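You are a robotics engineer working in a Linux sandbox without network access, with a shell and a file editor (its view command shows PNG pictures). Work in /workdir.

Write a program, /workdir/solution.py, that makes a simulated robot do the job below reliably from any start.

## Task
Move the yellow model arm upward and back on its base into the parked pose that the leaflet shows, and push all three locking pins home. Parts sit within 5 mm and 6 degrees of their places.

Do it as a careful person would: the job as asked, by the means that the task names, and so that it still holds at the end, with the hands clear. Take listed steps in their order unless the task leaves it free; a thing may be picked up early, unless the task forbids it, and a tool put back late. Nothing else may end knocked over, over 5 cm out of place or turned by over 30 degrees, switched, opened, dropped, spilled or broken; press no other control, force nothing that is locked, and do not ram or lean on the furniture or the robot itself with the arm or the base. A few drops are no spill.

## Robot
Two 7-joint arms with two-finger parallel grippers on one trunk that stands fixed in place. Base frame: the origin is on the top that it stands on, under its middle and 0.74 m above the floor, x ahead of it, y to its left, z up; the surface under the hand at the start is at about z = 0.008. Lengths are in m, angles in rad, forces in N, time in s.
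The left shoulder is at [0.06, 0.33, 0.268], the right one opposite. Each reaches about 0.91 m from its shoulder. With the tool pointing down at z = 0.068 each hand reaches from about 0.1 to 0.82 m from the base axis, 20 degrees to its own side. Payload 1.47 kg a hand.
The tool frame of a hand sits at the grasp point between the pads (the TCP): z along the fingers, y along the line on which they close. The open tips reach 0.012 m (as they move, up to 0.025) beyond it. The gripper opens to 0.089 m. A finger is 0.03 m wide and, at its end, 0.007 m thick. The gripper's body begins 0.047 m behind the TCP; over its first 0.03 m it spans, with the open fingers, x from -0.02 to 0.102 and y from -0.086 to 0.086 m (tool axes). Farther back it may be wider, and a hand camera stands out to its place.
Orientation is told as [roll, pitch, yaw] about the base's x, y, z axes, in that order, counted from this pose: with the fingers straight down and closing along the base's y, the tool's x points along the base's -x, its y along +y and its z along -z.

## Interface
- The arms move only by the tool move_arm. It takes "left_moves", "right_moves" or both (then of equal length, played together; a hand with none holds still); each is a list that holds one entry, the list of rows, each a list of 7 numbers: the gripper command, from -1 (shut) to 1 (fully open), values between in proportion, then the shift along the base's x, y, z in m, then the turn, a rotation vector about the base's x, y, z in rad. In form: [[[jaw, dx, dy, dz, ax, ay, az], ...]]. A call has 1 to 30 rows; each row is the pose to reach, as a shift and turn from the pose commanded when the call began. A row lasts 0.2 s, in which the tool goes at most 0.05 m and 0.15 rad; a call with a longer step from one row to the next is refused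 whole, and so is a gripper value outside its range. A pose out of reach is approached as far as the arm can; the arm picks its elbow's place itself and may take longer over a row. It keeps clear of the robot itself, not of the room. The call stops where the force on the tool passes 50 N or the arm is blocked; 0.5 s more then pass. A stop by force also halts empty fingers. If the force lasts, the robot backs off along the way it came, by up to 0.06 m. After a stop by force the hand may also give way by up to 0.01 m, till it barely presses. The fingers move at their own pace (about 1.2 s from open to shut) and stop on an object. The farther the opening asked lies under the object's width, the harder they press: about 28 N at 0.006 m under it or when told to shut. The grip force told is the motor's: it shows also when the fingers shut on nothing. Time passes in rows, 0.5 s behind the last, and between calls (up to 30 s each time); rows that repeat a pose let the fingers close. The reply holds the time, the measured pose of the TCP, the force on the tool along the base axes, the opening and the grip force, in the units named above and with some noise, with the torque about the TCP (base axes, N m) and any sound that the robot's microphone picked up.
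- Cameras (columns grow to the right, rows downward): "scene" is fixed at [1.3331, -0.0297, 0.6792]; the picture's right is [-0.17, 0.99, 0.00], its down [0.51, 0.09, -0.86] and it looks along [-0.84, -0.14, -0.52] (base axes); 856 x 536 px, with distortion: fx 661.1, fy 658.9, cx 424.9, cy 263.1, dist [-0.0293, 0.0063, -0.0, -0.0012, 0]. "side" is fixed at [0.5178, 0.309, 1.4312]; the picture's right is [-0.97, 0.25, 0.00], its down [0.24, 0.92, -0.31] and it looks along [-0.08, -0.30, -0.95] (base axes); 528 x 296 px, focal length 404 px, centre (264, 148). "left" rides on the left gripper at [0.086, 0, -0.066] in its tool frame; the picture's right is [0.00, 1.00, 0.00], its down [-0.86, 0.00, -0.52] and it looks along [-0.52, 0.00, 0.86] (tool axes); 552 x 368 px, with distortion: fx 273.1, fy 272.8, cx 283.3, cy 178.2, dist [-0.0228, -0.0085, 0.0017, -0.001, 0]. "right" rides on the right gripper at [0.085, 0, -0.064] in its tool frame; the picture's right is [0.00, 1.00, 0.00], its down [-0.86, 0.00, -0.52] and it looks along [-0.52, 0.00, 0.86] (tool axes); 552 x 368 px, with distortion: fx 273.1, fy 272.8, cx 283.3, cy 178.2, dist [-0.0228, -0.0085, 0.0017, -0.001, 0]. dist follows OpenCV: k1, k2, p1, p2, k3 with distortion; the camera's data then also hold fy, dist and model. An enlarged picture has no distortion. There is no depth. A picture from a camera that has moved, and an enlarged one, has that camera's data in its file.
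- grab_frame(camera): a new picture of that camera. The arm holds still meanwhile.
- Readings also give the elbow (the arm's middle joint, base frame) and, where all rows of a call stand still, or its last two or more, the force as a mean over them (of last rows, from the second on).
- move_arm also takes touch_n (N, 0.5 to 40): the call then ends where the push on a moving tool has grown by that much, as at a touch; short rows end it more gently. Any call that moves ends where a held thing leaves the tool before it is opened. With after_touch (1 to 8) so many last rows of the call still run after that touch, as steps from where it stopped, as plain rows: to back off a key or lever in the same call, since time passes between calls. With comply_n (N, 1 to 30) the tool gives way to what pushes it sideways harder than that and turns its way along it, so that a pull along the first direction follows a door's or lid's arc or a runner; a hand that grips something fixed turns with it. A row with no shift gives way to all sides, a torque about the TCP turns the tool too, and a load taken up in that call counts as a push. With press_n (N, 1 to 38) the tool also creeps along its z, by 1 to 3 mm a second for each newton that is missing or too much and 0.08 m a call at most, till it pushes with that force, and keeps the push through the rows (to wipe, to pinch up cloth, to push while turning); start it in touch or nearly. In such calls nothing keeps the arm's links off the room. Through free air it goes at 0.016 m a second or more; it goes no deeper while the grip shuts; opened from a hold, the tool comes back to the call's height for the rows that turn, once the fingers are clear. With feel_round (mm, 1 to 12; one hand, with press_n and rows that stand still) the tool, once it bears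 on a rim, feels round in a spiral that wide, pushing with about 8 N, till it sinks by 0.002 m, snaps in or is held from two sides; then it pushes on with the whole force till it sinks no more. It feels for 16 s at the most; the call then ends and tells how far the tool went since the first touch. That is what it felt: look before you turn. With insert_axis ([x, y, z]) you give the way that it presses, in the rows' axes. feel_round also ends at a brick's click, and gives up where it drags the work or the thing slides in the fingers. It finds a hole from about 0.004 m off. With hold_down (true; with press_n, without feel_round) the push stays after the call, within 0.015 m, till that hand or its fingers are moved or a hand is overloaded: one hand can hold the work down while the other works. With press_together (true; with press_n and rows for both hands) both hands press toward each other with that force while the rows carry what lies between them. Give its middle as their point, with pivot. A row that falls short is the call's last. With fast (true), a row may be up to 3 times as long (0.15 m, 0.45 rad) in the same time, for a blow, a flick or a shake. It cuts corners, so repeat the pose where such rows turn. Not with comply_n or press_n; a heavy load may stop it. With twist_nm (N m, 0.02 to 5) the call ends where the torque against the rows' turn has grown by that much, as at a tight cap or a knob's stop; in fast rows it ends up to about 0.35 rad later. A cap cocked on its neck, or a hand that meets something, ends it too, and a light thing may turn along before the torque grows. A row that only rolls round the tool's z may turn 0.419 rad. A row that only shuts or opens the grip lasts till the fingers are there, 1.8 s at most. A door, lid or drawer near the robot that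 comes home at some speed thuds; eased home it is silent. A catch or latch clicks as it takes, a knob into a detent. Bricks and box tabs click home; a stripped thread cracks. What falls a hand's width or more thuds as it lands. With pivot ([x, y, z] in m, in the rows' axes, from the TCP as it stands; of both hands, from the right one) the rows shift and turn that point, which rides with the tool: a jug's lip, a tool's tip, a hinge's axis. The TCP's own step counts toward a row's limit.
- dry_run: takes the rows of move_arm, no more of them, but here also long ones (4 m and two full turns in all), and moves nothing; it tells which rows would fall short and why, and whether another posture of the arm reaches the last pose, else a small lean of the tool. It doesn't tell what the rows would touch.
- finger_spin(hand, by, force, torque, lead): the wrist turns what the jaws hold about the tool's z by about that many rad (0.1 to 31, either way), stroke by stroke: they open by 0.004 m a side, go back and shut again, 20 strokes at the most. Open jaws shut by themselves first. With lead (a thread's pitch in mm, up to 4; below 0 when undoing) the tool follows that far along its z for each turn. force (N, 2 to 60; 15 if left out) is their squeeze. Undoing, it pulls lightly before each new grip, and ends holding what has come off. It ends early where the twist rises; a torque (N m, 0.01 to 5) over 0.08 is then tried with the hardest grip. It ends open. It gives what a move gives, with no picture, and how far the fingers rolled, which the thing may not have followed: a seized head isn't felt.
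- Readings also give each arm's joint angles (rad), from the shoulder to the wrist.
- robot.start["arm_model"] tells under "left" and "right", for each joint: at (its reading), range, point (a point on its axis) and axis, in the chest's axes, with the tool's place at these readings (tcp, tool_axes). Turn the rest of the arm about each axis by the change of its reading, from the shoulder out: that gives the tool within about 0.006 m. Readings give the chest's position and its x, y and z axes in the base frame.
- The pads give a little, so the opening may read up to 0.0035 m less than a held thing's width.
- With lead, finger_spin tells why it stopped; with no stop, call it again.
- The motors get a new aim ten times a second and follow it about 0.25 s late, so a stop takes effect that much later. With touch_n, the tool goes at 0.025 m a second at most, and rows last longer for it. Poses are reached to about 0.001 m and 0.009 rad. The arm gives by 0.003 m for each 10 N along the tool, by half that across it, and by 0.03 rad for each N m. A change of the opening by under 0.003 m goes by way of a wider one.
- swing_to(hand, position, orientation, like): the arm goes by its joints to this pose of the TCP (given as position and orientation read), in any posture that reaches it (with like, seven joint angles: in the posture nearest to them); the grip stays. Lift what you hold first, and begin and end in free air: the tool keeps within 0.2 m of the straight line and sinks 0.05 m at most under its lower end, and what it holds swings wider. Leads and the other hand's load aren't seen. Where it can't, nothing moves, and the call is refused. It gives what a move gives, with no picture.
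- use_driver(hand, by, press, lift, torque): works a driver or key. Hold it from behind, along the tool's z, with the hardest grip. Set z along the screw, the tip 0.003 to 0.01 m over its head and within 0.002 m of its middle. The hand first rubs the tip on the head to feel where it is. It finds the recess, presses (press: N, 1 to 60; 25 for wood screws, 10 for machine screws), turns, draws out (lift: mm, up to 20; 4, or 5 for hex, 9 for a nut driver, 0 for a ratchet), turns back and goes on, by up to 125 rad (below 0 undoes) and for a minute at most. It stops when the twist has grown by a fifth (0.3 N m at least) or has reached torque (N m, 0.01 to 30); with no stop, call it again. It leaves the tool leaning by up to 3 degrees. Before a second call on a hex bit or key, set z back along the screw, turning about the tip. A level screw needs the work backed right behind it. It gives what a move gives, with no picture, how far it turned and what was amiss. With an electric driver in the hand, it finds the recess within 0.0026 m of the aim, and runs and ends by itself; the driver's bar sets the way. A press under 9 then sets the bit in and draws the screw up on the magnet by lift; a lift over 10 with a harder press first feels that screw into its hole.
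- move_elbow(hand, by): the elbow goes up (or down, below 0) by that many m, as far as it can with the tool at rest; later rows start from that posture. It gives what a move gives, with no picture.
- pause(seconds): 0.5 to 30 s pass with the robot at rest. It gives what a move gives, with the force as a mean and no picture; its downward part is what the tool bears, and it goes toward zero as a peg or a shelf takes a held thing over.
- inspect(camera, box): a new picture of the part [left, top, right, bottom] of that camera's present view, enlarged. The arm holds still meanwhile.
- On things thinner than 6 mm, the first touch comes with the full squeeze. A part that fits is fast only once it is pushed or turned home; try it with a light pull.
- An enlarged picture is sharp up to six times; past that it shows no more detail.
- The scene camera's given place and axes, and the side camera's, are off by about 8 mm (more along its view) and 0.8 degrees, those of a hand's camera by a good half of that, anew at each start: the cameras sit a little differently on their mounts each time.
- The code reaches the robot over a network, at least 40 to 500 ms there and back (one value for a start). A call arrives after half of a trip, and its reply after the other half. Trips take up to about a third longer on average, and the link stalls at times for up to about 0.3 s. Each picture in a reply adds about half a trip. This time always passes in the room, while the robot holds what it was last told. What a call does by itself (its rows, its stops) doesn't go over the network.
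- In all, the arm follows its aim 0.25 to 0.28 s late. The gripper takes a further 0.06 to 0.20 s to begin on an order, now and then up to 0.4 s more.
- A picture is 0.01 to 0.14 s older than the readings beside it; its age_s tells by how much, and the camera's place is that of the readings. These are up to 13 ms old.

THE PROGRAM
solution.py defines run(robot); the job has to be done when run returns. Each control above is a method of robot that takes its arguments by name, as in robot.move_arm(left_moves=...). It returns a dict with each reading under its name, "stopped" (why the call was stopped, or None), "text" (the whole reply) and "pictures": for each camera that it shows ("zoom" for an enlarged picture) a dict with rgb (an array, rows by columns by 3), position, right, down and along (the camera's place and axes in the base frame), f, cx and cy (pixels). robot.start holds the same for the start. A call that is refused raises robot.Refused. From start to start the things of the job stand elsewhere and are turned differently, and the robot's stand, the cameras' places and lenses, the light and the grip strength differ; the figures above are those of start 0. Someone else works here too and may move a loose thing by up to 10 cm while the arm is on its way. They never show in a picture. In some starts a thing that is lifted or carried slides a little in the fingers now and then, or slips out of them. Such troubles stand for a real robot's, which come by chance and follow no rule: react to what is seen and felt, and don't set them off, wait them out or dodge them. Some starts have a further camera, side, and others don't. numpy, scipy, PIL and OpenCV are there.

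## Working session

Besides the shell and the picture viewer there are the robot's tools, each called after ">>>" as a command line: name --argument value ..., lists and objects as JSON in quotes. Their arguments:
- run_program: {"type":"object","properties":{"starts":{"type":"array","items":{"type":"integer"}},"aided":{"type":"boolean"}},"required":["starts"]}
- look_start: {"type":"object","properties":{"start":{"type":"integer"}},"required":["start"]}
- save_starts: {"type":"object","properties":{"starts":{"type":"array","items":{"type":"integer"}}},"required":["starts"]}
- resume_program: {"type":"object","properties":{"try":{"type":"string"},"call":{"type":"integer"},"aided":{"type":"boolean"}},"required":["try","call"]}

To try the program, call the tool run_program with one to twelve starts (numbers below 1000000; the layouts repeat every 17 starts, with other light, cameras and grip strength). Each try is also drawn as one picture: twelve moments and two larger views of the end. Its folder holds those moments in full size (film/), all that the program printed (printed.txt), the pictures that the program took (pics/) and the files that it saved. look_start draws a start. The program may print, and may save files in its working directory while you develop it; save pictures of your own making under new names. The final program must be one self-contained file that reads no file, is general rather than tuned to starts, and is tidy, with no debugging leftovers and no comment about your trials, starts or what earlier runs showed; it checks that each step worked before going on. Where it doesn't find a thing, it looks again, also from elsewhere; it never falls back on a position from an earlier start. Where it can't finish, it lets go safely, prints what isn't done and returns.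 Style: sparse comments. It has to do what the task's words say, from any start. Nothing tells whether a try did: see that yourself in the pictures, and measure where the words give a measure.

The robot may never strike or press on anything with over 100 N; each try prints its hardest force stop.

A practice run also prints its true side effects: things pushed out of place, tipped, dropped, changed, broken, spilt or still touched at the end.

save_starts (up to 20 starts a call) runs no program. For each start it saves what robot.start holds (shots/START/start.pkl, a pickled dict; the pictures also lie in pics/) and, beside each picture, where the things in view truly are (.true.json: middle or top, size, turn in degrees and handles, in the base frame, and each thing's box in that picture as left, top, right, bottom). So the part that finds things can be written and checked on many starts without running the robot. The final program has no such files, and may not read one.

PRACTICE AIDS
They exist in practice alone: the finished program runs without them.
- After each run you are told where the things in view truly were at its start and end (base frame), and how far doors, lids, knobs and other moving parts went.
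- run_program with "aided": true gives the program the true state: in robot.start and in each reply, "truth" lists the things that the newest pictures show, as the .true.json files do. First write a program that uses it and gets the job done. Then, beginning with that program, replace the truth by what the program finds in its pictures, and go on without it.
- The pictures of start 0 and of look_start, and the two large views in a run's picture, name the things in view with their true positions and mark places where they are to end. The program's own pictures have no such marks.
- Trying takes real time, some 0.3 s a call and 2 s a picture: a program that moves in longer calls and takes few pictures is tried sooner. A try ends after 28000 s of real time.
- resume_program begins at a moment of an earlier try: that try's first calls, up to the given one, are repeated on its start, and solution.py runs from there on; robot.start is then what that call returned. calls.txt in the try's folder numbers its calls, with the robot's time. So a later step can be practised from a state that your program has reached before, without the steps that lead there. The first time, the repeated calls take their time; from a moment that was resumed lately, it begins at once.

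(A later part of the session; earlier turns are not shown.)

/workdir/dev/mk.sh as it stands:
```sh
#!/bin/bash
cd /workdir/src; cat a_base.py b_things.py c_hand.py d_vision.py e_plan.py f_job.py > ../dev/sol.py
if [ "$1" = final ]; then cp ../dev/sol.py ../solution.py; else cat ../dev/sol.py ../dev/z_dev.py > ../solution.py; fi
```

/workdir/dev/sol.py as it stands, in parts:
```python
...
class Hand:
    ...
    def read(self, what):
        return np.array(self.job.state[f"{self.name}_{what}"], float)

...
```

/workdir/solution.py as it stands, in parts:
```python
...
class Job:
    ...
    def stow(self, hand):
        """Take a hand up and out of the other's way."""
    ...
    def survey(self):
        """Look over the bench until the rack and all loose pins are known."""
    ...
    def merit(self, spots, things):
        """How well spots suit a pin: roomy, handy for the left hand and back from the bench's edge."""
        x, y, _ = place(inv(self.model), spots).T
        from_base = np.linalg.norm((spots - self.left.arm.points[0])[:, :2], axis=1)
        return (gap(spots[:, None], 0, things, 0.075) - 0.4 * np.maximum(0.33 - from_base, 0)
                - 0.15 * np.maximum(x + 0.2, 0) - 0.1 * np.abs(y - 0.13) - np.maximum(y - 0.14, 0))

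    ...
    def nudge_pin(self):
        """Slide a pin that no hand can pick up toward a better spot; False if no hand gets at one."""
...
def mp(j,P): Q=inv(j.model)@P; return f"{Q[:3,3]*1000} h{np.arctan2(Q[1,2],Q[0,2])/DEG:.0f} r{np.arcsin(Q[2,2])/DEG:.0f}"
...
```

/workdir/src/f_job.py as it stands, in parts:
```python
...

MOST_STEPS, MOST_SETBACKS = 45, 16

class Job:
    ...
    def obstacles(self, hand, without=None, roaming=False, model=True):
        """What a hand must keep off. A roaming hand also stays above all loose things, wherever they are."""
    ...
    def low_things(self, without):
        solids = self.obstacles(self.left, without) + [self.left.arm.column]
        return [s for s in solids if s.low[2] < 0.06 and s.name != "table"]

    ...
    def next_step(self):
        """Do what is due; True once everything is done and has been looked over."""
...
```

```bash
cd /workdir; sed -n 341,700p src/f_job.py; cat dev/z_dev.py dev/z_drop.py dev/sim.py
```

```text
        return (gap(spots[:, None], 0, things, 0.075) - 0.4 * np.maximum(0.33 - from_base, 0)
                - 0.15 * np.maximum(x + 0.2, 0) - 0.1 * np.abs(y - 0.13) - np.maximum(y - 0.14, 0))

    def resting_places(self, without=None):
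        """Poses in which a pin lies free on the bench, the best first."""
        things = self.low_things(without)
        spots = place(self.model, np.mgrid[-0.36:-0.14:0.02, -0.1:0.19:0.02, HEAD_R:1].reshape(3, -1).T)
        merit = self.merit(spots, things)
        for _ in range(5):
            spot = spots[merit.argmax()]
            merit[np.linalg.norm(spots - spot, axis=1) < 0.05] = -1
            for heading in (-135, 180, -90, 135, 90, -45, 45, 0):
                pin = pin_pose(spot, self.model[:3, :3] @ rot(heading * DEG * EZ) @ EX)
                if gap(place(pin, np.outer((0, 0.03, 0.055), EZ)), 0, things) > 0.02:
                    yield pin

    def plan_lay_down(self, hand, postures, start, held, places, without=None):
        """How to lay a held pin down in the first of the places that the hand gets to: posture, carry, last pose."""
        solids, width = self.obstacles(hand, without), held_width(held)
        loose = [s for s in solids if s.name != "table"]
        for pin in places:
            tool = pin @ inv(held)
            sunk = max(0.0, 0.001 - tool_gap([tool], width, [TABLE.at(self.model)])[0])
            hover, tool, above = pick_poses(moved(tool, sunk * EZ))
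            if sunk > 0.015 or tool_gap(dense([above, tool, hover]), width + 0.014, loose).min() < 0.005:
                continue
            carry = best_carry(hand, postures, start, above, [tool, hover], held, solids, self.model)
            if carry:
                return *carry[1:], tool
        return None

    def handy_places(self, index, without):
        """Resting places from which a pin can go straight into this hole, the easiest first."""
        pins, places = self.pins, []
        self.pins = [pin for pin in pins if pin is not without]
        for pin in self.resting_places():
            plan = self.plan_insertion(pin, index)
            places += [(plan[0], len(places), pin)] if plan else []
            if sum(cost < 2.5 for cost, _, _ in places) >= 5:
                break
        self.pins = pins
        return [pin for _, _, pin in sorted(places)]

    # -------- handling the pins

    def last_look(self, hand, pin, hover, posture):
        """Go above a pin and measure it again; None if it, or something near it, is no longer as planned."""
        rack = self.rack
        hand.swing(posture, self.obstacles(hand, roaming=True))
        hand.go([hover], settle=1)
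        self.scan(hand, pin)
        if rack is not None and (self.rack is None or np.linalg.norm((self.rack - rack)[:3, 3]) > 0.005):
            return None
        return next((seen for seen in self.pins
                     if np.linalg.norm((seen - pin)[:3, 3]) < 0.008 and seen[:3, 2] @ pin[:3, 2] > 0.97), None)

    def pick(self, hand, pin, grasp, posture, onward):
        """Pick a pin up; False if things are no longer as planned."""
        attempt = (hand, grasp, *np.round(pin[:2, 3] / 0.02))
        self.failed.add(attempt)
        hand.grip(grasp.opening)
        seen = self.last_look(hand, pin, pick_poses(grasp.tool(pin))[0], posture)
        if seen is None:
            return False
        heading = np.arctan2(*seen[1::-1, 2]) - np.arctan2(*pin[1::-1, 2]) if abs(pin[2, 2]) < 0.7 else 0
        tool = grasp.tool(pose(seen[:3, 3], rot(heading * EZ) @ pin[:3, :3]))
        tool = moved(tool, EZ * max(0.0, 0.0012 - tool_gap([tool], grasp.width, [TABLE.at(self.model)])[0]))
        poses, solids = pick_poses(tool), self.obstacles(hand, without=seen)
        if (tool_gap(dense(poses[:2], 0.01), grasp.opening, solids).min() < 0
                or not hand.can_follow(poses + onward, solids) or not hand.reaches(poses + onward)):
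            return False
        self.pins = [p for p in self.pins if p is not seen]
        try:
            hand.go([tool @ pose(-0.05 * EZ)], step=0.015)
            hand.move([tool @ pose(-0.012 * EZ)], step=0.005, touch_n=5) or hand.move([tool], step=0.002, touch_n=5)
            if np.linalg.norm(hand.pose[:3, 3] - tool[:3, 3]) > 0.003:
                raise Trouble("the fingers met something on the way down to a pin")
            hand.grip(0)
            if abs(hand.width - grasp.width) > 0.003:
                raise Trouble("the fingers did not close on the pin")
        except Trouble:
            hand.grip(grasp.opening)
            hand.move(poses[:1], step=0.015)
            raise
        self.failed.discard(attempt)
        hand.held = grasp.pin
        hand.go(poses[2:], step=0.015)
        return True

    def lay_down(self, hand, route, tool):
        hand.go(route, step=0.02)
        hand.move([moved(tool, 0.012 * EZ)], step=0.005, touch_n=4) or hand.move(
            [moved(tool, -0.001 * EZ)], step=0.002, touch_n=3)
        if hand.pose[2, 3] > tool[2, 3] + 0.03:
            hand.move(route[-1:], step=0.01)
            raise Trouble("something is in the way of laying the pin down")
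        hand.held = None
        hand.grip(hand.width + 0.012)
        hand.go([hand.aim @ pose(-HOVER * EZ)], step=0.015)

    def free_hand(self, hand):
        """Lay down whatever the hand still holds."""
        if hand.held is None or hand.width < 0.004:
            hand.held = None
            return
        for rise in (0, 0.04):
            places = list(self.resting_places())
            plan = self.plan_lay_down(hand, hand.joints[None], moved(hand.aim, rise * EZ), hand.held,
                                      places[self.setbacks % 3 * 8:] + places)
            if plan:
                return self.lay_down(hand, *plan[1:])
        raise Trouble("there is no place to lay the pin down")

    def shift_pin(self, index):
        """Move some pin to where it can be picked for its hole, with whichever hand gets at one; False if none does."""
        for hand in self.hands:
            if hand is self.right:
                self.stow(self.left)
            for pin in self.pins:
                places = None
                for grasp, poses, options in self.picks(hand, pin, SHIFTING if abs(pin[2, 2]) < 0.6 else STANDING):
                    places = self.handy_places(index, pin) if places is None else places
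                    lifted = np.array([last for _, _, last in options])
                    plan = self.plan_lay_down(hand, lifted, poses[2], grasp.pin, places, pin)
                    if plan:
                        k, route, tool = plan
                        self.calibrate(hand)
                        if self.pick(hand, pin, grasp, options[k][1], route):
                            self.lay_down(hand, route, tool)
                        return True
        return False

    def nudge_pin(self):
        """Slide a pin that no hand can pick up toward a better spot; False if no hand gets at one."""
        ways = rot(np.outer(np.arange(0, 360, 20) * DEG, EZ)) @ EX
        for hand, pin in product(self.hands, self.pins):
            solids, things = self.obstacles(hand, without=pin), self.low_things(pin)
            body = place(pin, np.outer((0, 0.03, 0.051), EZ))
            for k in np.argsort(-self.merit(pin[:3, 3] + 0.04 * ways, things)):
                attempt = (hand, k, *np.round(pin[:2, 3] / 0.02))
                path = body + np.array([0.01, 0.025, 0.045])[:, None, None] * ways[k]
                if (attempt in self.failed or place(inv(self.model), path[-1, 0])[1] > 0.2
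                        or gap(path, np.array([HEAD_R, SHAFT_R, SHAFT_R]), things).min() < -0.001):
                    continue
                for poses in islice(nudges(pin, ways[k], solids + [hand.arm.column]), 30):
                    for _, posture, _ in hand.options(poses, solids)[:1]:
                        self.failed.add(attempt)
                        self.slide(hand, pin, poses, posture)
                        return True
        return False

    def slide(self, hand, pin, poses, posture):
        self.calibrate(hand)
        hand.grip(0)
        seen = self.last_look(hand, pin, poses[0], posture)
        if seen is None or np.linalg.norm((seen - pin)[:3, 3]) > 0.003:
            return
        self.pins = [p for p in self.pins if p is not seen]
        hand.go([poses[1] @ pose(-0.04 * EZ)], step=0.015)
        stopped = hand.move(poses[1:2], step=0.004, touch_n=4) or hand.move(poses[2:3], step=0.003, touch_n=5)
        back = moved(hand.pose, (poses[3] - poses[2])[:3, 3] * 0.25) if stopped else poses[3]
        hand.go([back, back @ pose(-HOVER * EZ)], step=0.01)

    def measure_held(self, hand, grasp):
        pin = hand.pose @ hand.held
        view = self.look(hand.name, place(pin, [-HEAD_HALF * EZ, PIN_TIP * EZ]), 0.016)
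        held = held_pin(view, hand.pose, grasp) if abs(hand.width - 2 * HEAD_R) < 0.003 else None
        if held is None:
            raise Trouble("the pin does not sit in the fingers as it should")
        hand.held = held

    def insert(self, index, planned):
        """Put the held pin into its hole as far as the fingers allow, and let go only if it is in."""
        hand, out, insertion = self.left, -planned.hole[:3, 2], planned
        self.tried[index] = planned
        try:
            for aside in np.array([(0, 0), (0, 0), (3, 0), (-3, 0), (0, 2.5), (0, -2.5), (6, 0), (-6, 0)]) * MM:
                self.measure_held(hand, planned.held)
                insertion = Insertion(planned.hole, planned.angle, hand.held)
                poses, solids = [insertion.at(d, aside) for d in (-0.008, insertion.depth)], self.obstacles(hand)
                if insertion.depth < 0.018 or insertion.gap(solids) < 0.0005 or not hand.can_follow(poses, solids):
                    raise Trouble("the pin has slid too far in the fingers")
                hand.go(poses[:1], step=0.01, settle=1)
                if hand.move(poses[1:], step=0.002, touch_n=5) and insertion.reached(hand.pose) > 0.005:
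                    hand.move(poses[1:], step=0.0015, touch_n=10)
                depth = insertion.reached(hand.pose)
                if depth > min(insertion.depth - 0.003, 0.02) and abs(hand.width - 2 * HEAD_R) < 0.003:
                    break
                hand.go([moved(hand.pose, out * (depth + 0.02))], step=0.006, settle=1)
            else:
                raise Trouble(f"the {HOLES[index][0]} does not find its hole")
        except Trouble:
            hand.move([moved(hand.pose, out * (insertion.reached(hand.pose) + 0.04))], step=0.01)
            self.unsure = True
            raise
        hand.held, self.tried[index], self.entered[index] = None, insertion, depth
        hand.grip(0.028)
        hand.go([moved(hand.aim, out * (depth + 0.025))], step=0.008)

    def push_home(self, index):
        """Push a pin's head with the shut fingers until it bears on the model."""
        hand, push, depth = self.left, self.tried[index].pusher(), self.entered[index]
        hand.grip(0)
        hand.go([push.at(depth - 0.02), push.at(depth - 0.008)], step=0.008)
        for force in (6, 14):
            touched = hand.move([push.at(SHAFT + 0.012)], step=0.0015, touch_n=force)
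            depth = push.reached(hand.pose)
            if depth > SHAFT - 0.002:
                break
        hand.go([push.at(min(depth, SHAFT) - 0.01), push.at(-0.02)], step=0.01)
        self.entered[index] = min(depth, SHAFT)
        if not touched or not SHAFT - 0.002 < depth < SHAFT + 0.004:
            self.unsure = True
            raise Trouble(f"the {HOLES[index][0]} was not felt to go home")
        self.entered[index] = SHAFT
        self.home.add(index)

    def push_again(self, index):
        hand, insertion = self.left, self.tried[index]
        insertion.hole = self.hole(index)
        poses = [insertion.pusher().at(depth) for depth in (-0.02, SHAFT)]
        options = hand.options(poses, self.obstacles(hand))
        if not options:
            raise Trouble(f"the hand can't get at the {HOLES[index][0]}")
        hand.grip(0)
        hand.swing(options[0][1], self.obstacles(hand, roaming=True))
        self.push_home(index)

    def bring_pin(self, index):
        """One go at getting a loose pin into this hole, or at least to a better place."""
        self.survey()
        if not self.pins:
            raise Trouble("no loose pin is to be seen")
        plans = [(*plan, pin) for pin in self.pins if (plan := self.plan_insertion(pin, index))]
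        if not plans:
            if not self.shift_pin(index) and not self.nudge_pin():
                self.failed.clear()
                self.pins = []
                raise Trouble("no hand gets at a loose pin")
            return
        _, grasp, posture, insertion, route, pin = min(plans, key=lambda plan: plan[0])
        if self.pick(self.left, pin, grasp, posture, route + [insertion.at(insertion.depth)]):
            self.left.go(route, step=0.02, turn=0.14, settle=1)
            self.insert(index, insertion)
            self.push_home(index)

    def check_model(self):
        """Look at the model from the pin side: its joints, and where the pins' heads are."""
        self.left.grip(FULL_WIDTH)
        self.scene.expect(WRIST, self.scene.joints[WRIST])
        missing = list(self.tried)
        for azimuth, elevation in ((135, 25), (150, 40)):
            self.view_from(self.left, (-0.02, 0.03, 0.17), 0.34, azimuth, elevation)
            views = {index: self.look("left", [place(self.hole(index), -0.02 * EZ)], 0.04) for index in missing}
            self.measure_joints()
            for index, view in views.items():
                depth = seated_depth(self.scene.correct(view), self.hole(index))
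                if depth is not None:
                    missing.remove(index)
                    self.entered[index] = depth
            if not any(index in self.entered for index in missing):
                break
        self.entered = {index: depth for index, depth in self.entered.items() if index not in missing}
        self.home = {index for index in self.home if self.entered.get(index) == SHAFT}
        self.unsure = False

    # -------- the whole

    def undone(self):
        if self.scene is None:
            return ["finding the model arm"]
        return ([f"parking the {JOINT_NAMES[joint]}" for joint in self.unparked()]
                + [f"pushing the {hole[0]} home" for index, hole in enumerate(HOLES) if index not in self.home])

    def next_step(self):
        """Do what is due; True once everything is done and has been looked over."""
        index = min(set(range(len(HOLES))) - self.home, default=None)
        for hand in self.hands:
            self.free_hand(hand)
        if self.right in self.calibrated:
            self.stow(self.right)
        if self.left not in self.calibrated:
            self.find_model()
        elif self.unsure or not self.undone():
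            self.check_model()
            return not self.undone()
        elif self.unparked():
            self.park(self.unparked()[0])
        elif index in self.entered:
            self.push_again(index)
        else:
            self.bring_pin(index)
        return False

    def let_go(self, hand):
        """Put down what the hand holds and take it clear of everything."""
        self.free_hand(hand)
        self.stow(hand)


def run(robot):
    job = Job(robot)
    for _ in range(MOST_STEPS):
        try:
            if job.next_step():
                print("The model arm is parked and its three pins are home.")
                return
        except (Trouble, robot.Refused) as trouble:
            print(trouble)
            job.setbacks += 1
            if job.setbacks > MOST_SETBACKS:
                break
    for hand in job.hands if job.scene else ():
        try:
            job.let_go(hand)
        except (Trouble, robot.Refused) as trouble:
            print(trouble)
    print("Not done:", ", ".join(job.undone()) or "the last look at the result")


import pickle, time, traceback, zlib
np.set_printoptions(precision=1, suppress=True, linewidth=200)
class Rec:
    def __init__(s, r): s.r=r; s.start=r.start; s.Refused=r.Refused; s.log=[]; s.truth=None; s.n=0
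    def __getattr__(s, k):
        f=getattr(s.r,k)
        def g(**kw):
            try: out=f(**kw); s.n+=1
            except s.Refused as e:
                if k=='swing_to': print('   REFUSED',kw['hand'],JOB[0].state[kw['hand']+'_joint angles'],'->',[round(v,2) for v in kw['like']],[round(v,3) for v in kw['position']],e)
                raise
            if k in('inspect','grab_frame'): s.truth=out.get('truth')
            if k=='dry_run' and any('fall short' in x for x in out): print('   DRY',out['text'][:600])
            if k in('move_arm','swing_to') and (out['stopped'] and 'as was asked' not in out['stopped'] or 'ound' in out['text']): print('   #',s.n,out['stopped'],[l for l in out['text'].split('\n') if 'ound' in l])
            return out
        return g
def trace(cls,name,after=None):
    f=getattr(cls,name)
    def g(self,*a,**k):
        t=time.process_time(); ok='FAIL'
        try:
            r=f(self,*a,**k); ok=''; return r
        finally:
            j=JOB[0]
            try: txt=after(self,a,r) if after and not ok else ''
            except Exception as e: txt=repr(e)
            print(f"[{j.robot.n} {j.state['time_s']:.0f}s cpu{time.process_time()-t:.1f}] {name}",*[getattr(x,'name',x) for x in a if isinstance(x,(int,Hand))],ok,txt)
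    setattr(cls,name,g)
JOB=[None]
def tj(j):
    d={t['name'][6:]:t['now'] for t in j.robot.truth or [] if 'now' in t}; return [d.get(n) for n in JOINT_NAMES]
def pinerr(j,P):
    c=place(P,.022*EZ); T=[t for t in j.robot.truth or [] if t['name']=='locking pin']
    if not T: return ''
    t=min(T,key=lambda t:np.linalg.norm(t['centre']-c)); return f"err {(c-t['centre'])*1000} tilt {np.arccos(abs(P[2,2]))/DEG:.1f}/{t['tilt']} yaw {(np.arctan2(P[1,2],P[0,2])/DEG-90-t['yaw']+90)%180-90:.1f}"
def mp(j,P): Q=inv(j.model)@P; return f"{Q[:3,3]*1000} h{np.arctan2(Q[1,2],Q[0,2])/DEG:.0f} r{np.arcsin(Q[2,2])/DEG:.0f}"
_look=Job.look
def look(self,camera,points=None,margin=0.):
    v=_look(self,camera,points,margin)
    import sys
    self.robot.log.append(dict(tag=sys._getframe(1).f_code.co_name,cam=camera,n=self.robot.n,pic=dict(rgb=v.rgb.astype('u1'),position=v.told[:3,3],right=v.told[:3,0],down=v.told[:3,1],along=v.told[:3,2],f=v.focal[0],fy=v.focal[1],cx=v.centre[0],cy=v.centre[1],dist=v.dist),box=None,
        x=None if self.scene is None else self.scene.x.copy(),truth=self.robot.truth,points=points,hands={h.name:(h.pose,h.joints,h.width,h.held) for h in self.hands}))
    return v
Job.look=look
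_hp=held_pin
def held_pin(view,tool,grasp):
    r=_hp(view,tool,grasp)
    if r is not None: D=inv(grasp)@r; f=_fp(view,tool@r,(.002,.001,.002,.012,.05),(3,2))[1]; print('   held: sup',[round(float(f.support(n)),2) for n in('head','shaft','tip')],'shift',D[:3,3]*1000,'pitch %.1f'%(rotvec(D[:3,:3])[1]/DEG),pinerr(JOB[0],tool@r))
    return r
_fp=fit_pin
def fit_pin(*a):
    r=_fp(*a); return r
_mv=Hand.move
def mv(self,poses,**k):
    r=_mv(self,poses,**k)
    if 'touch_n' in k and (r or np.linalg.norm(self.read('ft_force'))>3): print('   guarded',k['touch_n'],'STOP' if r else 'ok','short %.1f'%(np.linalg.norm(self.pose[:3,3]-poses[-1][:3,3])*1000),'F',self.read('ft_force'))
    return r
Hand.move=mv
trace(Job,'find_model',lambda j,a,r:f"{j.scene.x[:3]*1000} {j.scene.x[3:8]/DEG} sd {np.sqrt(np.diag(j.scene.cov))[:3]*1e4} left {j.scene.x[20:26]*1000}")
trace(Job,'measure_joints',lambda j,a,r:f"{j.scene.joints/DEG} {tj(j)} {j.scene.x[:3]*1000}")
trace(Job,'measure_pin',lambda j,a,r:'None' if r is None else mp(j,r)+' '+pinerr(j,r))
_pk=Job.pick
def pk(self,hand,pin,g,q,on):
    print('   grasp',hand.name,mp(self,pin),'tilt %.0f'%(np.arcsin(g.pin[2,2])/DEG),'way',g.pin[:3,2],'roll %.0f'%(g.roll/DEG),'open %.3f cost %.2f'%(g.opening,g.cost),q); return _pk(self,hand,pin,g,q,on)
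Job.pick=pk
if 0: trace(Job,'plan_insertion',lambda j,a,r:'None' if r is None else f"cost {r[0]:.2f} tilt {np.arcsin(r[1].pin[2,2])/DEG:.0f} roll {r[1].roll/DEG:.0f} open {r[1].opening:.3f} psi {r[3].angle/DEG:.0f}")
trace(Job,'insert',lambda j,a,r:f"depth {j.entered[a[0]]*1000:.1f} psi {a[1].angle/DEG:.0f}")
trace(Job,'pick',lambda j,a,r:f"{r} w {a[0].width}")
trace(Job,'scan',lambda j,a,r:f"pins {len(j.pins)} rack {None if j.rack is None else (inv(j.model)@j.rack)[:2,3]*1000}")
for n in('work_joint','push_home','push_again','shift_pin','lay_down','check_model','nudge_pin','slide'): trace(Job,n)
_sd=seated_depth
def seated_depth(*a):
    r=_sd(*a); print('   seated',r); return r
_init=Job.__init__
def init(self,robot): JOB[0]=self; _init(self,robot)
Job.__init__=init
_run=run
def run(robot):
    import io, contextlib
    rec=Rec(robot); buf=io.StringIO()
    try:
        with contextlib.redirect_stdout(buf):
            try: _run(rec)
            except Exception: print(traceback.format_exc())
    finally:
        open('log.pkl','wb').write(pickle.dumps(rec.log)); open('trace.txt','w').write(buf.getvalue())
        print('\n'.join(l[:150] for l in buf.getvalue().split('\n') if l[:1] not in '[ ' or l.startswith(('   #','   REF','   DRY','  File'))))

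_go=Hand.go; DROPPED=set(); RNG=np.random.default_rng(7)
def go(self,poses,**k):
    j=self.job; index=len(j.entered)
    if k.get('turn')==0.14 and index not in DROPPED:
        DROPPED.add(index); rng=np.random.default_rng(int(j.state['time_s']*10)); n=int(len(poses)*rng.uniform(.65,1.0))+1
        _go(self,poses[:n],**k); print('DROP',index,mp(j,self.pose@self.held)); self.grip(0.03); self.grip(0)
        raise Trouble('dropped for practice')
    return _go(self,poses,**k)
Hand.go=go
from off import *
import sol,sys,io,contextlib,traceback
class Fake(R):
    def bind(s,job): s.job=job
    def reply(s): s.job.state['stopped']=None; return s.job.state
    def move_arm(s,**k):
        for h in s.job.hands:
            if h.name+'_moves' in k:
                rows=np.array(k[h.name+'_moves'][0]); P=[pose(h.aim[:3,3]+r[1:4],rot(r[4:])@h.aim[:3,:3]) for r in rows]
                paths,room=h.arm.follow(h.joints[None],P)
                if room[0]<-.02: print('   !! room',room[0])
                setq(s.job,h,paths[0,-1]); w=(rows[-1,0]+1)/2*FULL_WIDTH
                if w==0 and s.want: w=s.want
                else: s.want=0
                s.job.state[h.name+'_width']=w
        r=s.reply()
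        if k.get('touch_n') in(6,14) and s.pushing is not None:
            setq(s.job,s.job.left,s.job.left.arm.follow(s.job.left.joints[None],[s.pushing]*2)[0][0,-1]); r=s.reply(); r['stopped']='touch'
        return r
    def swing_to(s,hand,position,orientation,like): setq(s.job,s.job.hands[HANDS.index(hand)],like); return s.reply()
    def dry_run(s,**k): return {}
class SJ(Job):
    def find_model(s):
        for h in s.hands: h.move([moved(h.aim,.07*EZ)])
        s.stow(s.right); s.calibrated.add(s.left)
    def calibrate(s,h):
        if h not in s.calibrated:
            for az,el,rolls in ((-150, 50, (0, 45, -45, 180)), (170, 45, (90, -90, 135, -135))): s.view_from(h,(0,0,.13),.36,az,el,rolls)
        s.calibrated.add(h)
    def scan(s,h,t=None): s.pins=list(s.true)
    def measure_held(s,h,g): pass
    def check_model(s): s.view_from(s.left,(-.02,.03,.17),.34,125,25); s.unsure=False
    def pick(s,h,pin,g,q,on):
        h.grip(g.opening); gr=h.grip
        def grip(w): s.robot.want=g.width if w==0 else 0; gr(w)
        h.grip=grip
        try: r=Job.pick(s,h,pin,g,q,on)
        finally: del h.grip
        P=inv(s.model)@pin
        s.notes.append(f"{h.name[0].upper()}({P[0,3]*1000:.0f},{P[1,3]*1000:.0f},{np.arctan2(P[1,2],P[0,2])/DEG:.0f})"+('' if g in INSERTING else f"shift{'E' if g.width>.05 else ''}{g.cost:.1f}")+('' if r else 'NO'))
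        if r: s.true=[p for p in s.true if p is not pin]
        return r
    def lay_down(s,h,route,tool):
        P=tool@h.held; Job.lay_down(s,h,route,tool); s.true.append(pin_pose(np.r_[P[:2,3],.009],P[:3,2]*[1,1,0]))
    def slide(s,h,pin,poses,q):
        Job.slide(s,h,pin,poses,q); d=(poses[2]-poses[1])[:3,3]*.9; s.true=[moved(p,d) if p is pin else p for p in s.true]
        s.notes.append(f"N{h.name[0]}{(s.model[:3,:3].T@d*1000)[:2].round()}")
    def push_home(s,i):
        s.robot.pushing=s.tried[i].pusher().at(SHAFT)
        try: Job.push_home(s,i)
        finally: s.robot.pushing=None
def trial(n,seed=None):
    j0=mkjob(n); r=Fake(n); r.want=0; r.pushing=None; job=SJ(r); r.bind(job); job.state=dict(job.state); job.scene=j0.scene; job.rack=j0.rack; job.true=list(j0.pins); job.notes=[]
    if seed is not None:
        rng=np.random.default_rng(seed*100+n); i=rng.integers(3); P=job.true[i]; job.pins=job.true
        things=[s for s in job.obstacles(job.left,without=P) if s.name!='table' and s.low[2]<.03]+[job.left.arm.column,job.right.arm.column]
        for _ in range(100):
            a=rng.uniform(0,7); d=rot(rng.uniform(-.6,.6)*EZ)@(P[:3,2]*[1,1,0]); Q=pin_pose(np.r_[P[:2,3]+rng.uniform(.05,.1)*np.array([np.cos(a),np.sin(a)]),.009],d)
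            if gap(place(Q,np.outer([-.002,.002,.02,.03,.04,.051],EZ)),np.array([.009,.009,.004,.004,.004,.004]),things)>0 and place(inv(job.model),Q[:3,3])[1]<.235: job.true[i]=Q; break
        if seed>=100:
            tops=[s for s in things if s.name=='plate']
            for _ in range(1000):
                p=place(job.model,np.array([rng.uniform(-.4,.15),rng.uniform(-.15,.23),0])); d=rot(rng.uniform(0,7)*EZ)@EX; side=cross(d,EZ)
                z=.017 if gap(p[None]+.004*EZ,0,tops)<0 else .009; p[2]=z+.0002
                def free(p): return gap(place(pin_pose(p,d),np.outer([-.002,.002,.02,.03,.04,.051],EZ)),np.array([.009,.009,.004,.004,.004,.004]),things)>0
                if not free(p): continue
                k=next((k for k in range(150) if not free(p+side*(k+1)*.001)),None)
                if k is not None and (z<.01 or gap((p+side*k*.001)[None]-.012*EZ,0,tops)<0): job.true[i]=pin_pose(p+side*k*.001,d); break
            job.true=[job.true[i]]; job.entered={0:SHAFT,1:SHAFT}; job.home={0,1}
        job.pins=[]
    t=time.time(); ok=False; errs=[]
    for k in range(20):
        try:
            if job.next_step(): ok=True; break
        except Trouble as e:
            errs.append(str(e)); job.setbacks+=1
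            if job.setbacks>0: break
    left=[(place(inv(job.model),P[:3,3])[:2]*1000).round().tolist()+[round(np.arctan2(*(inv(job.model)@P)[1::-1,2])/DEG)] for P in job.true]
    print(n,seed,'ok' if ok else f'FAIL {left}',f'{time.time()-t:.0f}s',' '.join(job.notes),errs or '',flush=True)
if __name__=='__main__':
    for a in sys.argv[1:]:
        n,_,seed=a.partition(':'); trial(int(n),int(seed) if seed else None)
```

```bash
cd /workdir; python - <<'E'
import re
p='src/f_job.py'; s=open(p).read()
s=s.replace("MOST_STEPS, MOST_SETBACKS = 45, 16","MOST_STEPS, MOST_SETBACKS, MOST_REPEATS = 45, 16, 5")
s=s.replace("""    job = Job(robot)
    for _ in range(MOST_STEPS):
        try:
            if job.next_step():
                print("The model arm is parked and its three pins are home.")
                return
        except (Trouble, robot.Refused) as trouble:
            print(trouble)
            job.setbacks += 1
            if job.setbacks > MOST_SETBACKS:
                break
""","""    job, in_a_row = Job(robot), []
    for _ in range(MOST_STEPS):
        try:
            if job.next_step():
                print("The model arm is parked and its three pins are home.")
                return
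            in_a_row.clear()
        except (Trouble, robot.Refused) as trouble:
            print(trouble)
            job.setbacks += 1
            in_a_row.append(str(trouble))
            if job.setbacks > MOST_SETBACKS or in_a_row.count(str(trouble)) >= MOST_REPEATS:
                break
""")
s=s.replace("""        for hand, pin in product(self.hands, self.pins):
            solids, things = self.obstacles(hand, without=pin), self.low_things(pin)
""","""        for hand, pin in product(self.hands, self.pins):
            solids, things = self.obstacles(hand, without=pin), self.low_things(pin)
""")
open(p,'w').write(s)
E
dev/mk.sh; cd dev; (OMP_NUM_THREADS=1 timeout 550 python sim.py 0 1 2 3 4 5 6 7 8 > /tmp/a.txt 2>&1 &) ; OMP_NUM_THREADS=1 timeout 550 python sim.py 9 10 11 12 13 14 15 16 > /tmp/b.txt 2>&1; sleep 20; cat /tmp/a.txt /tmp/b.txt
```

```text
0 None ok 9s L(-202,-83,149) L(-360,6,-135) L(-211,153,16) 
1 None ok 66s L(-197,116,103) L(-271,-36,178)shiftE1.1 L(-180,140,180) L(-102,-133,180)shift0.0 L(-200,-60,-90) 
2 None ok 10s L(-145,167,163) L(-228,143,164) L(-235,-15,-153) 
9 None ok 8s L(-211,233,-87) L(-234,182,-74) L(-345,141,91) 
10 None ok 30s L(-195,153,93) L(-124,118,-52) L(-394,12,-55)shiftE1.1 L(-180,140,135) 
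11 None ok 13s L(-149,139,10) L(-338,186,-91) L(-231,-34,155) 
12 None ok 10s L(-354,36,109) L(-212,-135,-132) L(-402,22,-33)shift0.3 L(-260,140,135) 
13 None ok 11s L(-285,-64,-167) L(-171,-47,-114) L(-181,3,-145)shift1.2 L(-260,140,-135) 
14 None ok 42s L(-176,123,148) L(-321,124,30)shift0.3 L(-180,140,180) L(-434,-10,-14)shift0.3 L(-180,140,-135) 
15 None ok 7s L(-141,-20,63) L(-281,270,-113) L(-349,46,-132) 
16 None ok 11s L(-206,-55,34) L(-295,151,87) L(-185,128,2) 
```

```bash
sleep 100; cat /tmp/a.txt; pgrep -f sim.py
```

```text
0 None ok 9s L(-202,-83,149) L(-360,6,-135) L(-211,153,16) 
1 None ok 66s L(-197,116,103) L(-271,-36,178)shiftE1.1 L(-180,140,180) L(-102,-133,180)shift0.0 L(-200,-60,-90) 
2 None ok 10s L(-145,167,163) L(-228,143,164) L(-235,-15,-153) 
3 None ok 83s L(-182,-134,-27)shift0.0 L(-200,-60,135) L(-216,127,-4)shift0.0 L(-180,140,-135) L(-118,22,91)shiftE1.1 L(-180,140,180) 
4 None ok 39s L(-222,188,-137) L(-372,134,-32)shift0.5 L(-180,140,90) L(-253,-58,1)shiftE1.1 L(-200,-60,0) 
5 None ok 5s L(-167,104,77) L(-343,173,132) L(-194,-121,70)shift0.3 L(-260,120,-90) 
6 None ok 10s L(-192,-99,67) L(-154,115,167)shift0.0 L(-260,140,-135) L(-322,-62,-33)shift0.9 L(-260,140,-135) 
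7 None ok 8s L(-210,192,-169) L(-297,180,-15) L(-143,-61,-111)shift0.3 L(-260,140,90) 
4758
4760
```

```bash
cd /workdir; cat > dev/z_nudge.py <<'E'

_bp=Job.bring_pin; NUDGED=set()
def bp(self,index):
    if index not in NUDGED:
        NUDGED.add(index); self.survey(); self.stow(self.left)
        self.pins.sort(key=lambda p: self.merit(p[None,:3,3],self.low_things(p))[0])
        print('NUDGE',[mp(self,p) for p in self.pins],self.nudge_pin()); return
    return _bp(self,index)
Job.bring_pin=bp
E
dev/mk.sh; cat dev/z_nudge.py >> solution.py; cat /tmp/a.txt | tail -1
```

```text
8 None ok 45s L(-221,159,-168) L(-168,-87,-3)shift0.0 L(-180,140,-135) L(-392,151,-7)shift0.8 L(-180,140,90) 
```

>>> run_program --starts '[20,23,30]' --aided true

```text
start 20: the program ran to its end; ended at 576 s after 333 calls; force stops 0; side effects: none; picture: runs/021_start20/film.png
truly, at the start (base frame, m): locking pin middle [0.108, -0.1, 0.009], turned -162.0 degrees; locking pin middle [0.276, 0.113, 0.009], turned -139.0 degrees; locking pin middle [0.272, 0.002, 0.009], turned -44.0 degrees; model forearm middle [0.468, -0.174, 0.196], turned to -98.0 degrees (shut -148.0, open -60.0); model upper arm middle [0.389, -0.12, 0.172], turned to -55.0 degrees (shut -55.0, open 18.0); model turret middle [0.319, -0.121, 0.1], turned to 28.0 degrees (shut -40.0, open 60.0); model wrist middle [0.522, -0.162, 0.08], turned to -27.0 degrees (shut -50.0, open 35.0); locking pin rack middle [0.191, 0.092, 0.017], turned 135.0 degrees
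truly, at the end (base frame, m): locking pin middle [0.304, -0.073, 0.26], turned -45.0 degrees; locking pin middle [0.325, -0.04, 0.062], turned -66.0 degrees; locking pin middle [0.328, -0.097, 0.157], turned 137.0 degrees; model upper arm middle [0.317, -0.087, 0.201], turned to 18.3 degrees (shut -55.0, open 18.0); model forearm middle [0.294, -0.105, 0.268], turned to -148.3 degrees (shut -148.0, open -60.0); model wrist middle [0.386, -0.158, 0.197], turned to 34.2 degrees (shut -50.0, open 35.0); model turret middle [0.316, -0.118, 0.1], turned to 0.1 degrees (shut -40.0, open 60.0); locking pin rack middle [0.191, 0.092, 0.017], turned 135.0 degrees; leaflet middle [0.308, -0.642, 0.133], turned 116.0 degrees
truly, parts that move: model forearm turns from -148 (shut) to -60 (open) degrees: -98 at the start, -148.3 to -98 on the way, -148.3 at the end; model upper arm turns from -55 (shut) to 18 (open) degrees: -55 at the start, -55 to 18.3 on the way, 18.3 at the end; model turret turns from -40 (shut) to 60 (open) degrees: 28 at the start, 0.1 to 29 on the way, 0.1 at the end; model wrist turns from -50 (shut) to 35 (open) degrees: -27 at the start, -27.5 to 35.3 on the way, 34.2 at the end
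NUDGE ['[-119.2   21.2    9. ] h90 r-1', '[-182.1 -133.6    9. ] h-28 r0', '[-216.7  126.4    8.9] h-4 r3'] True
NUDGE ['[-120.2   32.9    9. ] h87 r-1', '[-182.1 -133.6    9. ] h-28 r0'] True
NUDGE ['[-182.1 -133.6    9. ] h-28 r0'] True
The model arm is parked and its three pins are home.

start 23: the program ran to its end; ended at 358 s after 225 calls; force stops 0; side effects: none; picture: runs/021_start23/film.png
truly, at the start (base frame, m): locking pin middle [0.21, -0.11, 0.009], turned -68.0 degrees; locking pin middle [0.357, 0.025, 0.009], turned 32.0 degrees; locking pin middle [0.129, -0.022, 0.009], turned -168.0 degrees; model forearm middle [0.538, -0.245, 0.196], turned to -98.0 degrees (shut -148.0, open -60.0); model upper arm middle [0.46, -0.19, 0.172], turned to -55.0 degrees (shut -55.0, open 18.0); model turret middle [0.39, -0.192, 0.1], turned to 28.0 degrees (shut -40.0, open 60.0); model wrist middle [0.593, -0.233, 0.08], turned to -27.0 degrees (shut -50.0, open 35.0); locking pin rack middle [0.262, 0.021, 0.017], turned 135.0 degrees; leaflet middle [0.5, -0.677, 0.133], turned 133.0 degrees
truly, at the end (base frame, m): locking pin middle [0.396, -0.111, 0.062], turned -20.0 degrees; locking pin middle [0.398, -0.168, 0.157], turned 136.0 degrees; locking pin middle [0.374, -0.144, 0.26], turned 135.0 degrees; model upper arm middle [0.388, -0.158, 0.201], turned to 18.3 degrees (shut -55.0, open 18.0); locking pin rack middle [0.262, 0.021, 0.017], turned 135.0 degrees; model forearm middle [0.364, -0.175, 0.268], turned to -148.3 degrees (shut -148.0, open -60.0); model turret middle [0.387, -0.188, 0.1], turned to -0.0 degrees (shut -40.0, open 60.0); model wrist middle [0.456, -0.228, 0.197], turned to 34.4 degrees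 (shut -50.0, open 35.0); leaflet middle [0.5, -0.677, 0.133], turned 133.0 degrees
truly, parts that move: model forearm turns from -148 (shut) to -60 (open) degrees: -98 at the start, -148.3 to -98 on the way, -148.3 at the end; model upper arm turns from -55 (shut) to 18 (open) degrees: -55 at the start, -55 to 18.3 on the way, 18.3 at the end; model turret turns from -40 (shut) to 60 (open) degrees: 28 at the start, -0.1 to 29.6 on the way, -0 at the end; model wrist turns from -50 (shut) to 35 (open) degrees: -27 at the start, -27.8 to 35.1 on the way, 34.4 at the end
NUDGE ['[-154.4  114.9    9.2] h168 r-0', '[-321.9  -62.     9.2] h-33 r1', '[-192.7  -99.7    9.2] h67 r-0'] True
NUDGE ['[-321.9  -62.     9.2] h-33 r1', '[-184.6  136.6    9.2] h169 r-0'] True
NUDGE ['[-285.1  -60.5   11.1] h-73 r-19'] True
The model arm is parked and its three pins are home.

start 30: the program ran to its end; ended at 422 s after 228 calls; force stops 0; side effects: none; picture: runs/021_start30/film.png
truly, at the start (base frame, m): locking pin middle [0.221, -0.104, 0.009], turned 111.0 degrees; locking pin middle [0.131, -0.016, 0.009], turned 58.0 degrees; locking pin middle [0.248, -0.05, 0.009], turned 80.0 degrees; model forearm middle [0.538, -0.245, 0.196], turned to -98.0 degrees (shut -148.0, open -60.0); model upper arm middle [0.46, -0.19, 0.172], turned to -55.0 degrees (shut -55.0, open 18.0); leaflet middle [0.482, -0.636, 0.133], turned 133.0 degrees; model turret middle [0.39, -0.192, 0.1], turned to 28.0 degrees (shut -40.0, open 60.0); model wrist middle [0.593, -0.233, 0.08], turned to -27.0 degrees (shut -50.0, open 35.0); locking pin rack middle [0.262, 0.021, 0.017], turned 135.0 degrees
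truly, at the end (base frame, m): locking pin middle [0.398, -0.168, 0.157], turned 135.0 degrees; locking pin middle [0.396, -0.111, 0.062], turned -23.0 degrees; locking pin middle [0.374, -0.144, 0.26], turned 135.0 degrees; model upper arm middle [0.388, -0.158, 0.201], turned to 18.3 degrees (shut -55.0, open 18.0); locking pin rack middle [0.262, 0.021, 0.017], turned 135.0 degrees; model forearm middle [0.364, -0.175, 0.268], turned to -148.3 degrees (shut -148.0, open -60.0); model turret middle [0.387, -0.188, 0.1], turned to 0.0 degrees (shut -40.0, open 60.0); model wrist middle [0.456, -0.228, 0.198], turned to 34.8 degrees (shut -50.0, open 35.0); leaflet middle [0.482, -0.636, 0.133], turned 133.0 degrees
truly, parts that move: model forearm turns from -148 (shut) to -60 (open) degrees: -98 at the start, -148.3 to -98 on the way, -148.3 at the end; model upper arm turns from -55 (shut) to 18 (open) degrees: -55 at the start, -55 to 18.3 on the way, 18.3 at the end; model turret turns from -40 (shut) to 60 (open) degrees: 28 at the start, 0 to 29.8 on the way, 0 at the end; model wrist turns from -50 (shut) to 35 (open) degrees: -27 at the start, -27.2 to 35.3 on the way, 34.8 at the end
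NUDGE ['[-181.2    2.6    9. ] h-145 r0', '[-170.8  -47.4    9. ] h-114 r0', '[-284.7  -64.     9. ] h-167 r0'] True
NUDGE ['[-213.3   -9.7    9. ] h-164 r0', '[-170.8  -47.4    9. ] h-114 r0'] True
NUDGE ['[-223.   -11.2    9. ] h-169 r-0'] True
The model arm is parked and its three pins are home.
```

```bash
cd /workdir; cat runs/021_start20/trace.txt | cut -c1-200 | grep -v measure_pin | head -90
```

```text
[33 42s cpu8.3] find_model  [ 325.1 -113.3    0. ] [314.9  27.9 -54.9 -98.  -27.1] sd [1.4 2.2 2.2] left [-6.3  1.9 -5.   3.5 -1.3  1.3]
   guarded 22 ok short 4.8 F [ 9.3 -3.7  0.1]
[44 74s cpu0.2] work_joint 1  
[51 82s cpu0.7] measure_joints  [ 28.8  18.5 -98.1 -27. ] [29.0, 18.3, -98.2, -27.1] [ 325.1 -113.3    0.1]
   guarded 22 ok short 3.4 F [ 3.6 -3.8  5.5]
[58 98s cpu0.1] work_joint 2  
[64 104s cpu0.9] measure_joints  [  28.3   18.4 -148.4  -27.5] [29.0, 18.3, -148.3, -27.2] [ 325.  -113.3    0.1]
[75 126s cpu0.2] work_joint 3  
[77 126s cpu0.4] measure_joints  [  28.6   18.5 -148.4   35.1] [29.0, 18.3, -148.3, 35.3] [ 325.1 -113.2    0. ]
[83 138s cpu0.1] work_joint 0  
[85 138s cpu0.3] measure_joints  [  -0.2   18.5 -148.4   34.7] [0.3, 18.3, -148.3, 34.8] [ 325.1 -113.1    0. ]
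[93 146s cpu0.5] scan left  pins 2 rack [-240.    49.5]
[99 151s cpu0.2] scan left  pins 3 rack [-240.    49.5]
[111 173s cpu0.3] scan left  pins 3 rack [-239.8   49.3]
[115 184s cpu0.4] slide left  
[115 184s cpu4.2] nudge_pin  
NUDGE ['[-119.2   21.2    9. ] h90 r-1', '[-182.1 -133.6    9. ] h-28 r0', '[-216.7  126.4    8.9] h-4 r3'] True
[122 190s cpu0.4] scan left  pins 3 rack [-239.7   49.8]
   grasp left [-216.7  126.4    8.9] h-4 r3 tilt 0 way [1. 0. 0.] roll 0 open 0.032 cost 0.00 [ 1.9 -1.1 -1.1  2.8 -1.   1.2  0.7]
[130 209s cpu0.3] scan left  pins 3 rack [-239.4   49.8]
[136 218s cpu0.3] pick left  True w 0.0178
   guarded 3 STOP short 1.1 F [0.7 0.  0.7]
[142 234s cpu0.0] lay_down left  
[142 234s cpu7.2] shift_pin 0  
[150 241s cpu0.4] scan left  pins 3 rack [-240.    49.8]
   grasp left [-179.4  141.1    9. ] h-180 r-0 tilt 20 way [-0.9  0.   0.3] roll 0 open 0.032 cost 0.00 [ 0.5  0.1  0.3  2.3 -0.   1.1 -0. ]
[156 249s cpu0.3] scan left  pins 3 rack [-239.    50.2]
[162 258s cpu0.4] pick left  True w 0.0174
   held: sup [0.82, 0.76, 0.67] shift [-0.   0.   1.4] pitch -0.5 err [-0.1  0.1 -2.4] tilt 0.4/0 yaw 46.5
[169 276s cpu0.2] insert 0  depth 27.7 psi 120
   guarded 6 STOP short 12.0 F [ 0.7 -0.8  0.7]
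[173 285s cpu0.0] push_home 0  
[178 291s cpu0.2] scan left  pins 2 rack [-239.8   50. ]
[188 305s cpu0.3] scan left  pins 2 rack [-239.5   50.2]
[192 316s cpu0.3] slide left  
[192 316s cpu1.3] nudge_pin  
NUDGE ['[-120.2   32.9    9. ] h87 r-1', '[-182.1 -133.6    9. ] h-28 r0'] True
[201 325s cpu0.4] scan left  pins 2 rack [-239.8   49.8]
   grasp left [-121.2   44.9    9. ] h81 r-1 tilt 0 way [0. 1. 0.] roll 0 open 0.078 cost 1.28 [ 2.4 -0.9 -1.4  2.5 -1.1  1.2 -2.4]
[211 355s cpu0.3] scan left  pins 2 rack [-239.8   49.8]
[217 365s cpu0.4] pick left  True w 0.0658
   guarded 3 STOP short 1.8 F [ 1.2 -0.1  0.3]
[222 378s cpu0.0] lay_down left  
[222 378s cpu18.9] shift_pin 1  
[229 384s cpu0.4] scan left  pins 2 rack [-240.    49.9]
   grasp left [-179.9  139.     9. ] h-180 r-0 tilt 20 way [-0.9  0.   0.3] roll 0 open 0.032 cost 0.00 [ 0.6  0.1  0.1  2.3 -0.   1.1 -0. ]
[235 393s cpu0.3] scan left  pins 2 rack [-239.2   50.2]
[241 403s cpu0.4] pick left  True w 0.0175
   held: sup [0.77, 0.67, 0.69] shift [0.3 0.  1.2] pitch -0.5 err [-1.3 -0.8  0.3] tilt 89.9/90 yaw -0.7
   guarded 5 ok short 1.2 F [ 0.5  3.8 -0.7]
[247 418s cpu0.2] insert 1  depth 26.5 psi 300
   guarded 6 STOP short 10.9 F [ 1.4 -0.5  0.1]
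[251 428s cpu0.0] push_home 1  
[255 433s cpu0.2] scan left  pins 1 rack [-239.8   50. ]
[270 456s cpu0.3] scan left  pins 1 rack [-239.8   50. ]
[274 468s cpu1.2] slide left  
[274 468s cpu1.3] nudge_pin  
NUDGE ['[-182.1 -133.6    9. ] h-28 r0'] True
[281 475s cpu0.8] scan left  pins 1 rack [-239.8   49.9]
   grasp left [-164.4  -96.    11. ] h-39 r-19 tilt 20 way [-0.9  0.   0.3] roll 0 open 0.032 cost 0.00 [-0.1 -0.4  1.5  2.4  0.6  0.8  2.6]
[291 497s cpu0.3] scan left  pins 1 rack [-239.8   49.9]
[291 497s cpu0.9] pick left  False w 0.032
[298 510s cpu0.2] scan left  pins 1 rack [-239.8   49.9]
   grasp left [-163.4  -97.3    9. ] h-31 r1 tilt 10 way [-1.   0.   0.2] roll 0 open 0.032 cost 0.20 [ 1.   0.2  0.5  2.1  2.9 -0.6  0.3]
[306 527s cpu0.3] scan left  pins 1 rack [-239.8   49.9]
[312 536s cpu1.1] pick left  True w 0.0179
   held: sup [0.71, 0.78, 0.71] shift [0.7 0.  0.8] pitch 0.4 err [-1.3 -1.4 -0.5] tilt 89.7/89 yaw 0.2
[318 553s cpu0.2] insert 2  depth 30.9 psi 300
   guarded 6 STOP short 10.5 F [1.1 1.  0.1]
[322 563s cpu0.0] push_home 2  
[333 575s cpu0.4] measure_joints  [  -0.1   18.4 -148.4   34.5] [0.1, 18.3, -148.3, 34.2] [ 325.2 -113.1    0.1]
   seated 0.044
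   seated 0.044
   seated 0.044
[333 575s cpu1.0] check_model  
The model arm is parked and its three pins are home.
```

```bash
cd /workdir; grep -A3 -B3 -n -i "slide" runs/021_start23/trace.txt runs/021_start30/trace.txt | cut -c1-200 | head -90
```

```text
runs/021_start23/trace.txt-16-[77 119s cpu0.6] scan left  pins 3 rack [-240.1   49.7]
runs/021_start23/trace.txt-17-[88 132s cpu0.2] measure_pin left  [-154.3  114.1    9.2] h167 r-1 err [-0.3 -1.  -0.3] tilt 89.3/90 yaw 0.1
runs/021_start23/trace.txt-18-[88 132s cpu0.3] scan left  pins 3 rack [-240.1   49.7]
runs/021_start23/trace.txt:19:[92 142s cpu0.4] slide left  
runs/021_start23/trace.txt-20-[92 142s cpu0.4] nudge_pin  
runs/021_start23/trace.txt-21-NUDGE ['[-154.4  114.9    9.2] h168 r-0', '[-321.9  -62.     9.2] h-33 r1', '[-192.7  -99.7    9.2] h67 r-0'] True
runs/021_start23/trace.txt-22-[96 145s cpu0.2] measure_pin left  [-184.6  136.6    9.2] h169 r-0 err [ 0.9  0.1 -0.1] tilt 89.8/90 yaw 0.4
--
runs/021_start23/trace.txt-32-[123 193s cpu0.2] scan left  pins 2 rack [-240.1   49.5]
runs/021_start23/trace.txt-33-[135 211s cpu0.2] measure_pin left  [-321.2  -62.5    9.2] h-32 r1 err [ 1.3 -0.3  0.4] tilt 89.0/90 yaw 0.5
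runs/021_start23/trace.txt-34-[135 211s cpu0.3] scan left  pins 2 rack [-240.1   49.5]
runs/021_start23/trace.txt:35:[139 222s cpu0.3] slide left  
runs/021_start23/trace.txt-36-[139 222s cpu0.7] nudge_pin  
runs/021_start23/trace.txt-37-NUDGE ['[-321.9  -62.     9.2] h-33 r1', '[-184.6  136.6    9.2] h169 r-0'] True
runs/021_start23/trace.txt-38-[144 227s cpu0.6] measure_pin left  [-285.1  -60.5   11.1] h-73 r-19 err [ 0.5  2.6 -5.2] tilt 71.1/90 yaw -5.2
--
runs/021_start23/trace.txt-48-[170 274s cpu0.2] scan left  pins 1 rack [-239.9   49.7]
runs/021_start23/trace.txt-49-[182 291s cpu0.1] measure_pin left  [-285.3  -61.8    9.2] h-68 r1 err [ 0.7 -0.   0.2] tilt 89.5/90 yaw 0.1
runs/021_start23/trace.txt-50-[182 291s cpu0.3] scan left  pins 1 rack [-239.9   49.7]
runs/021_start23/trace.txt:51:[182 291s cpu0.3] slide left  
runs/021_start23/trace.txt-52-[182 291s cpu0.3] nudge_pin  
runs/021_start23/trace.txt-53-NUDGE ['[-285.1  -60.5   11.1] h-73 r-19'] True
runs/021_start23/trace.txt-54-[188 300s cpu0.1] scan left  pins 1 rack [-240.    49.4]
--
runs/021_start30/trace.txt-16-[73 125s cpu0.8] scan left  pins 3 rack [-239.9   49.5]
runs/021_start30/trace.txt-17-[85 145s cpu0.2] measure_pin left  [-180.9    2.4    9. ] h-145 r1 err [-0.1 -0.4  0.4] tilt 88.9/90 yaw 0.2
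runs/021_start30/trace.txt-18-[85 145s cpu0.3] scan left  pins 3 rack [-239.4   50.6]
runs/021_start30/trace.txt:19:[89 156s cpu0.4] slide left  
runs/021_start30/trace.txt-20-[89 156s cpu0.7] nudge_pin  
runs/021_start30/trace.txt-21-NUDGE ['[-181.2    2.6    9. ] h-145 r0', '[-170.8  -47.4    9. ] h-114 r0', '[-284.7  -64.     9. ] h-167 r0'] True
runs/021_start30/trace.txt-22-[94 161s cpu0.2] measure_pin left  [-213.3   -9.7    9. ] h-164 r0 err [-0.   0.1  0.2] tilt 89.5/90 yaw -0.1
--
runs/021_start30/trace.txt-32-[121 220s cpu0.2] scan left  pins 2 rack [-239.9   49.4]
runs/021_start30/trace.txt-33-[132 237s cpu0.2] measure_pin left  [-213.1   -9.9    9. ] h-164 r-1 err [ 0.  -0.2 -0.3] tilt 89.3/90 yaw -0.4
runs/021_start30/trace.txt-34-[132 237s cpu0.3] scan left  pins 2 rack [-239.9   49.4]
runs/021_start30/trace.txt:35:[136 250s cpu0.3] slide left  
runs/021_start30/trace.txt-36-[136 250s cpu0.4] nudge_pin  
runs/021_start30/trace.txt-37-NUDGE ['[-213.3   -9.7    9. ] h-164 r0', '[-170.8  -47.4    9. ] h-114 r0'] True
runs/021_start30/trace.txt-38-[141 254s cpu0.2] measure_pin left  [-223.   -11.2    9. ] h-169 r-0 err [-0.8  0.6 -0. ] tilt 90.0/90 yaw 0.4
--
runs/021_start30/trace.txt-48-[169 312s cpu0.2] scan left  pins 1 rack [-240.2   49.3]
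runs/021_start30/trace.txt-49-[182 336s cpu0.2] measure_pin left  [-222.6  -11.3    9. ] h-170 r-0 err [-0.5  0.3 -0.2] tilt 89.6/90 yaw 0.3
runs/021_start30/trace.txt-50-[182 336s cpu0.3] scan left  pins 1 rack [-240.2   49.3]
runs/021_start30/trace.txt:51:[186 347s cpu0.4] slide left  
runs/021_start30/trace.txt-52-[186 347s cpu4.7] nudge_pin  
runs/021_start30/trace.txt-53-NUDGE ['[-223.   -11.2    9. ] h-169 r-0'] True
runs/021_start30/trace.txt-54-[194 359s cpu0.2] measure_pin left  [-231.6  -15.     9. ] h-177 r-0 err [-0.8  0.4 -0.1] tilt 89.8/90 yaw -0.1
```

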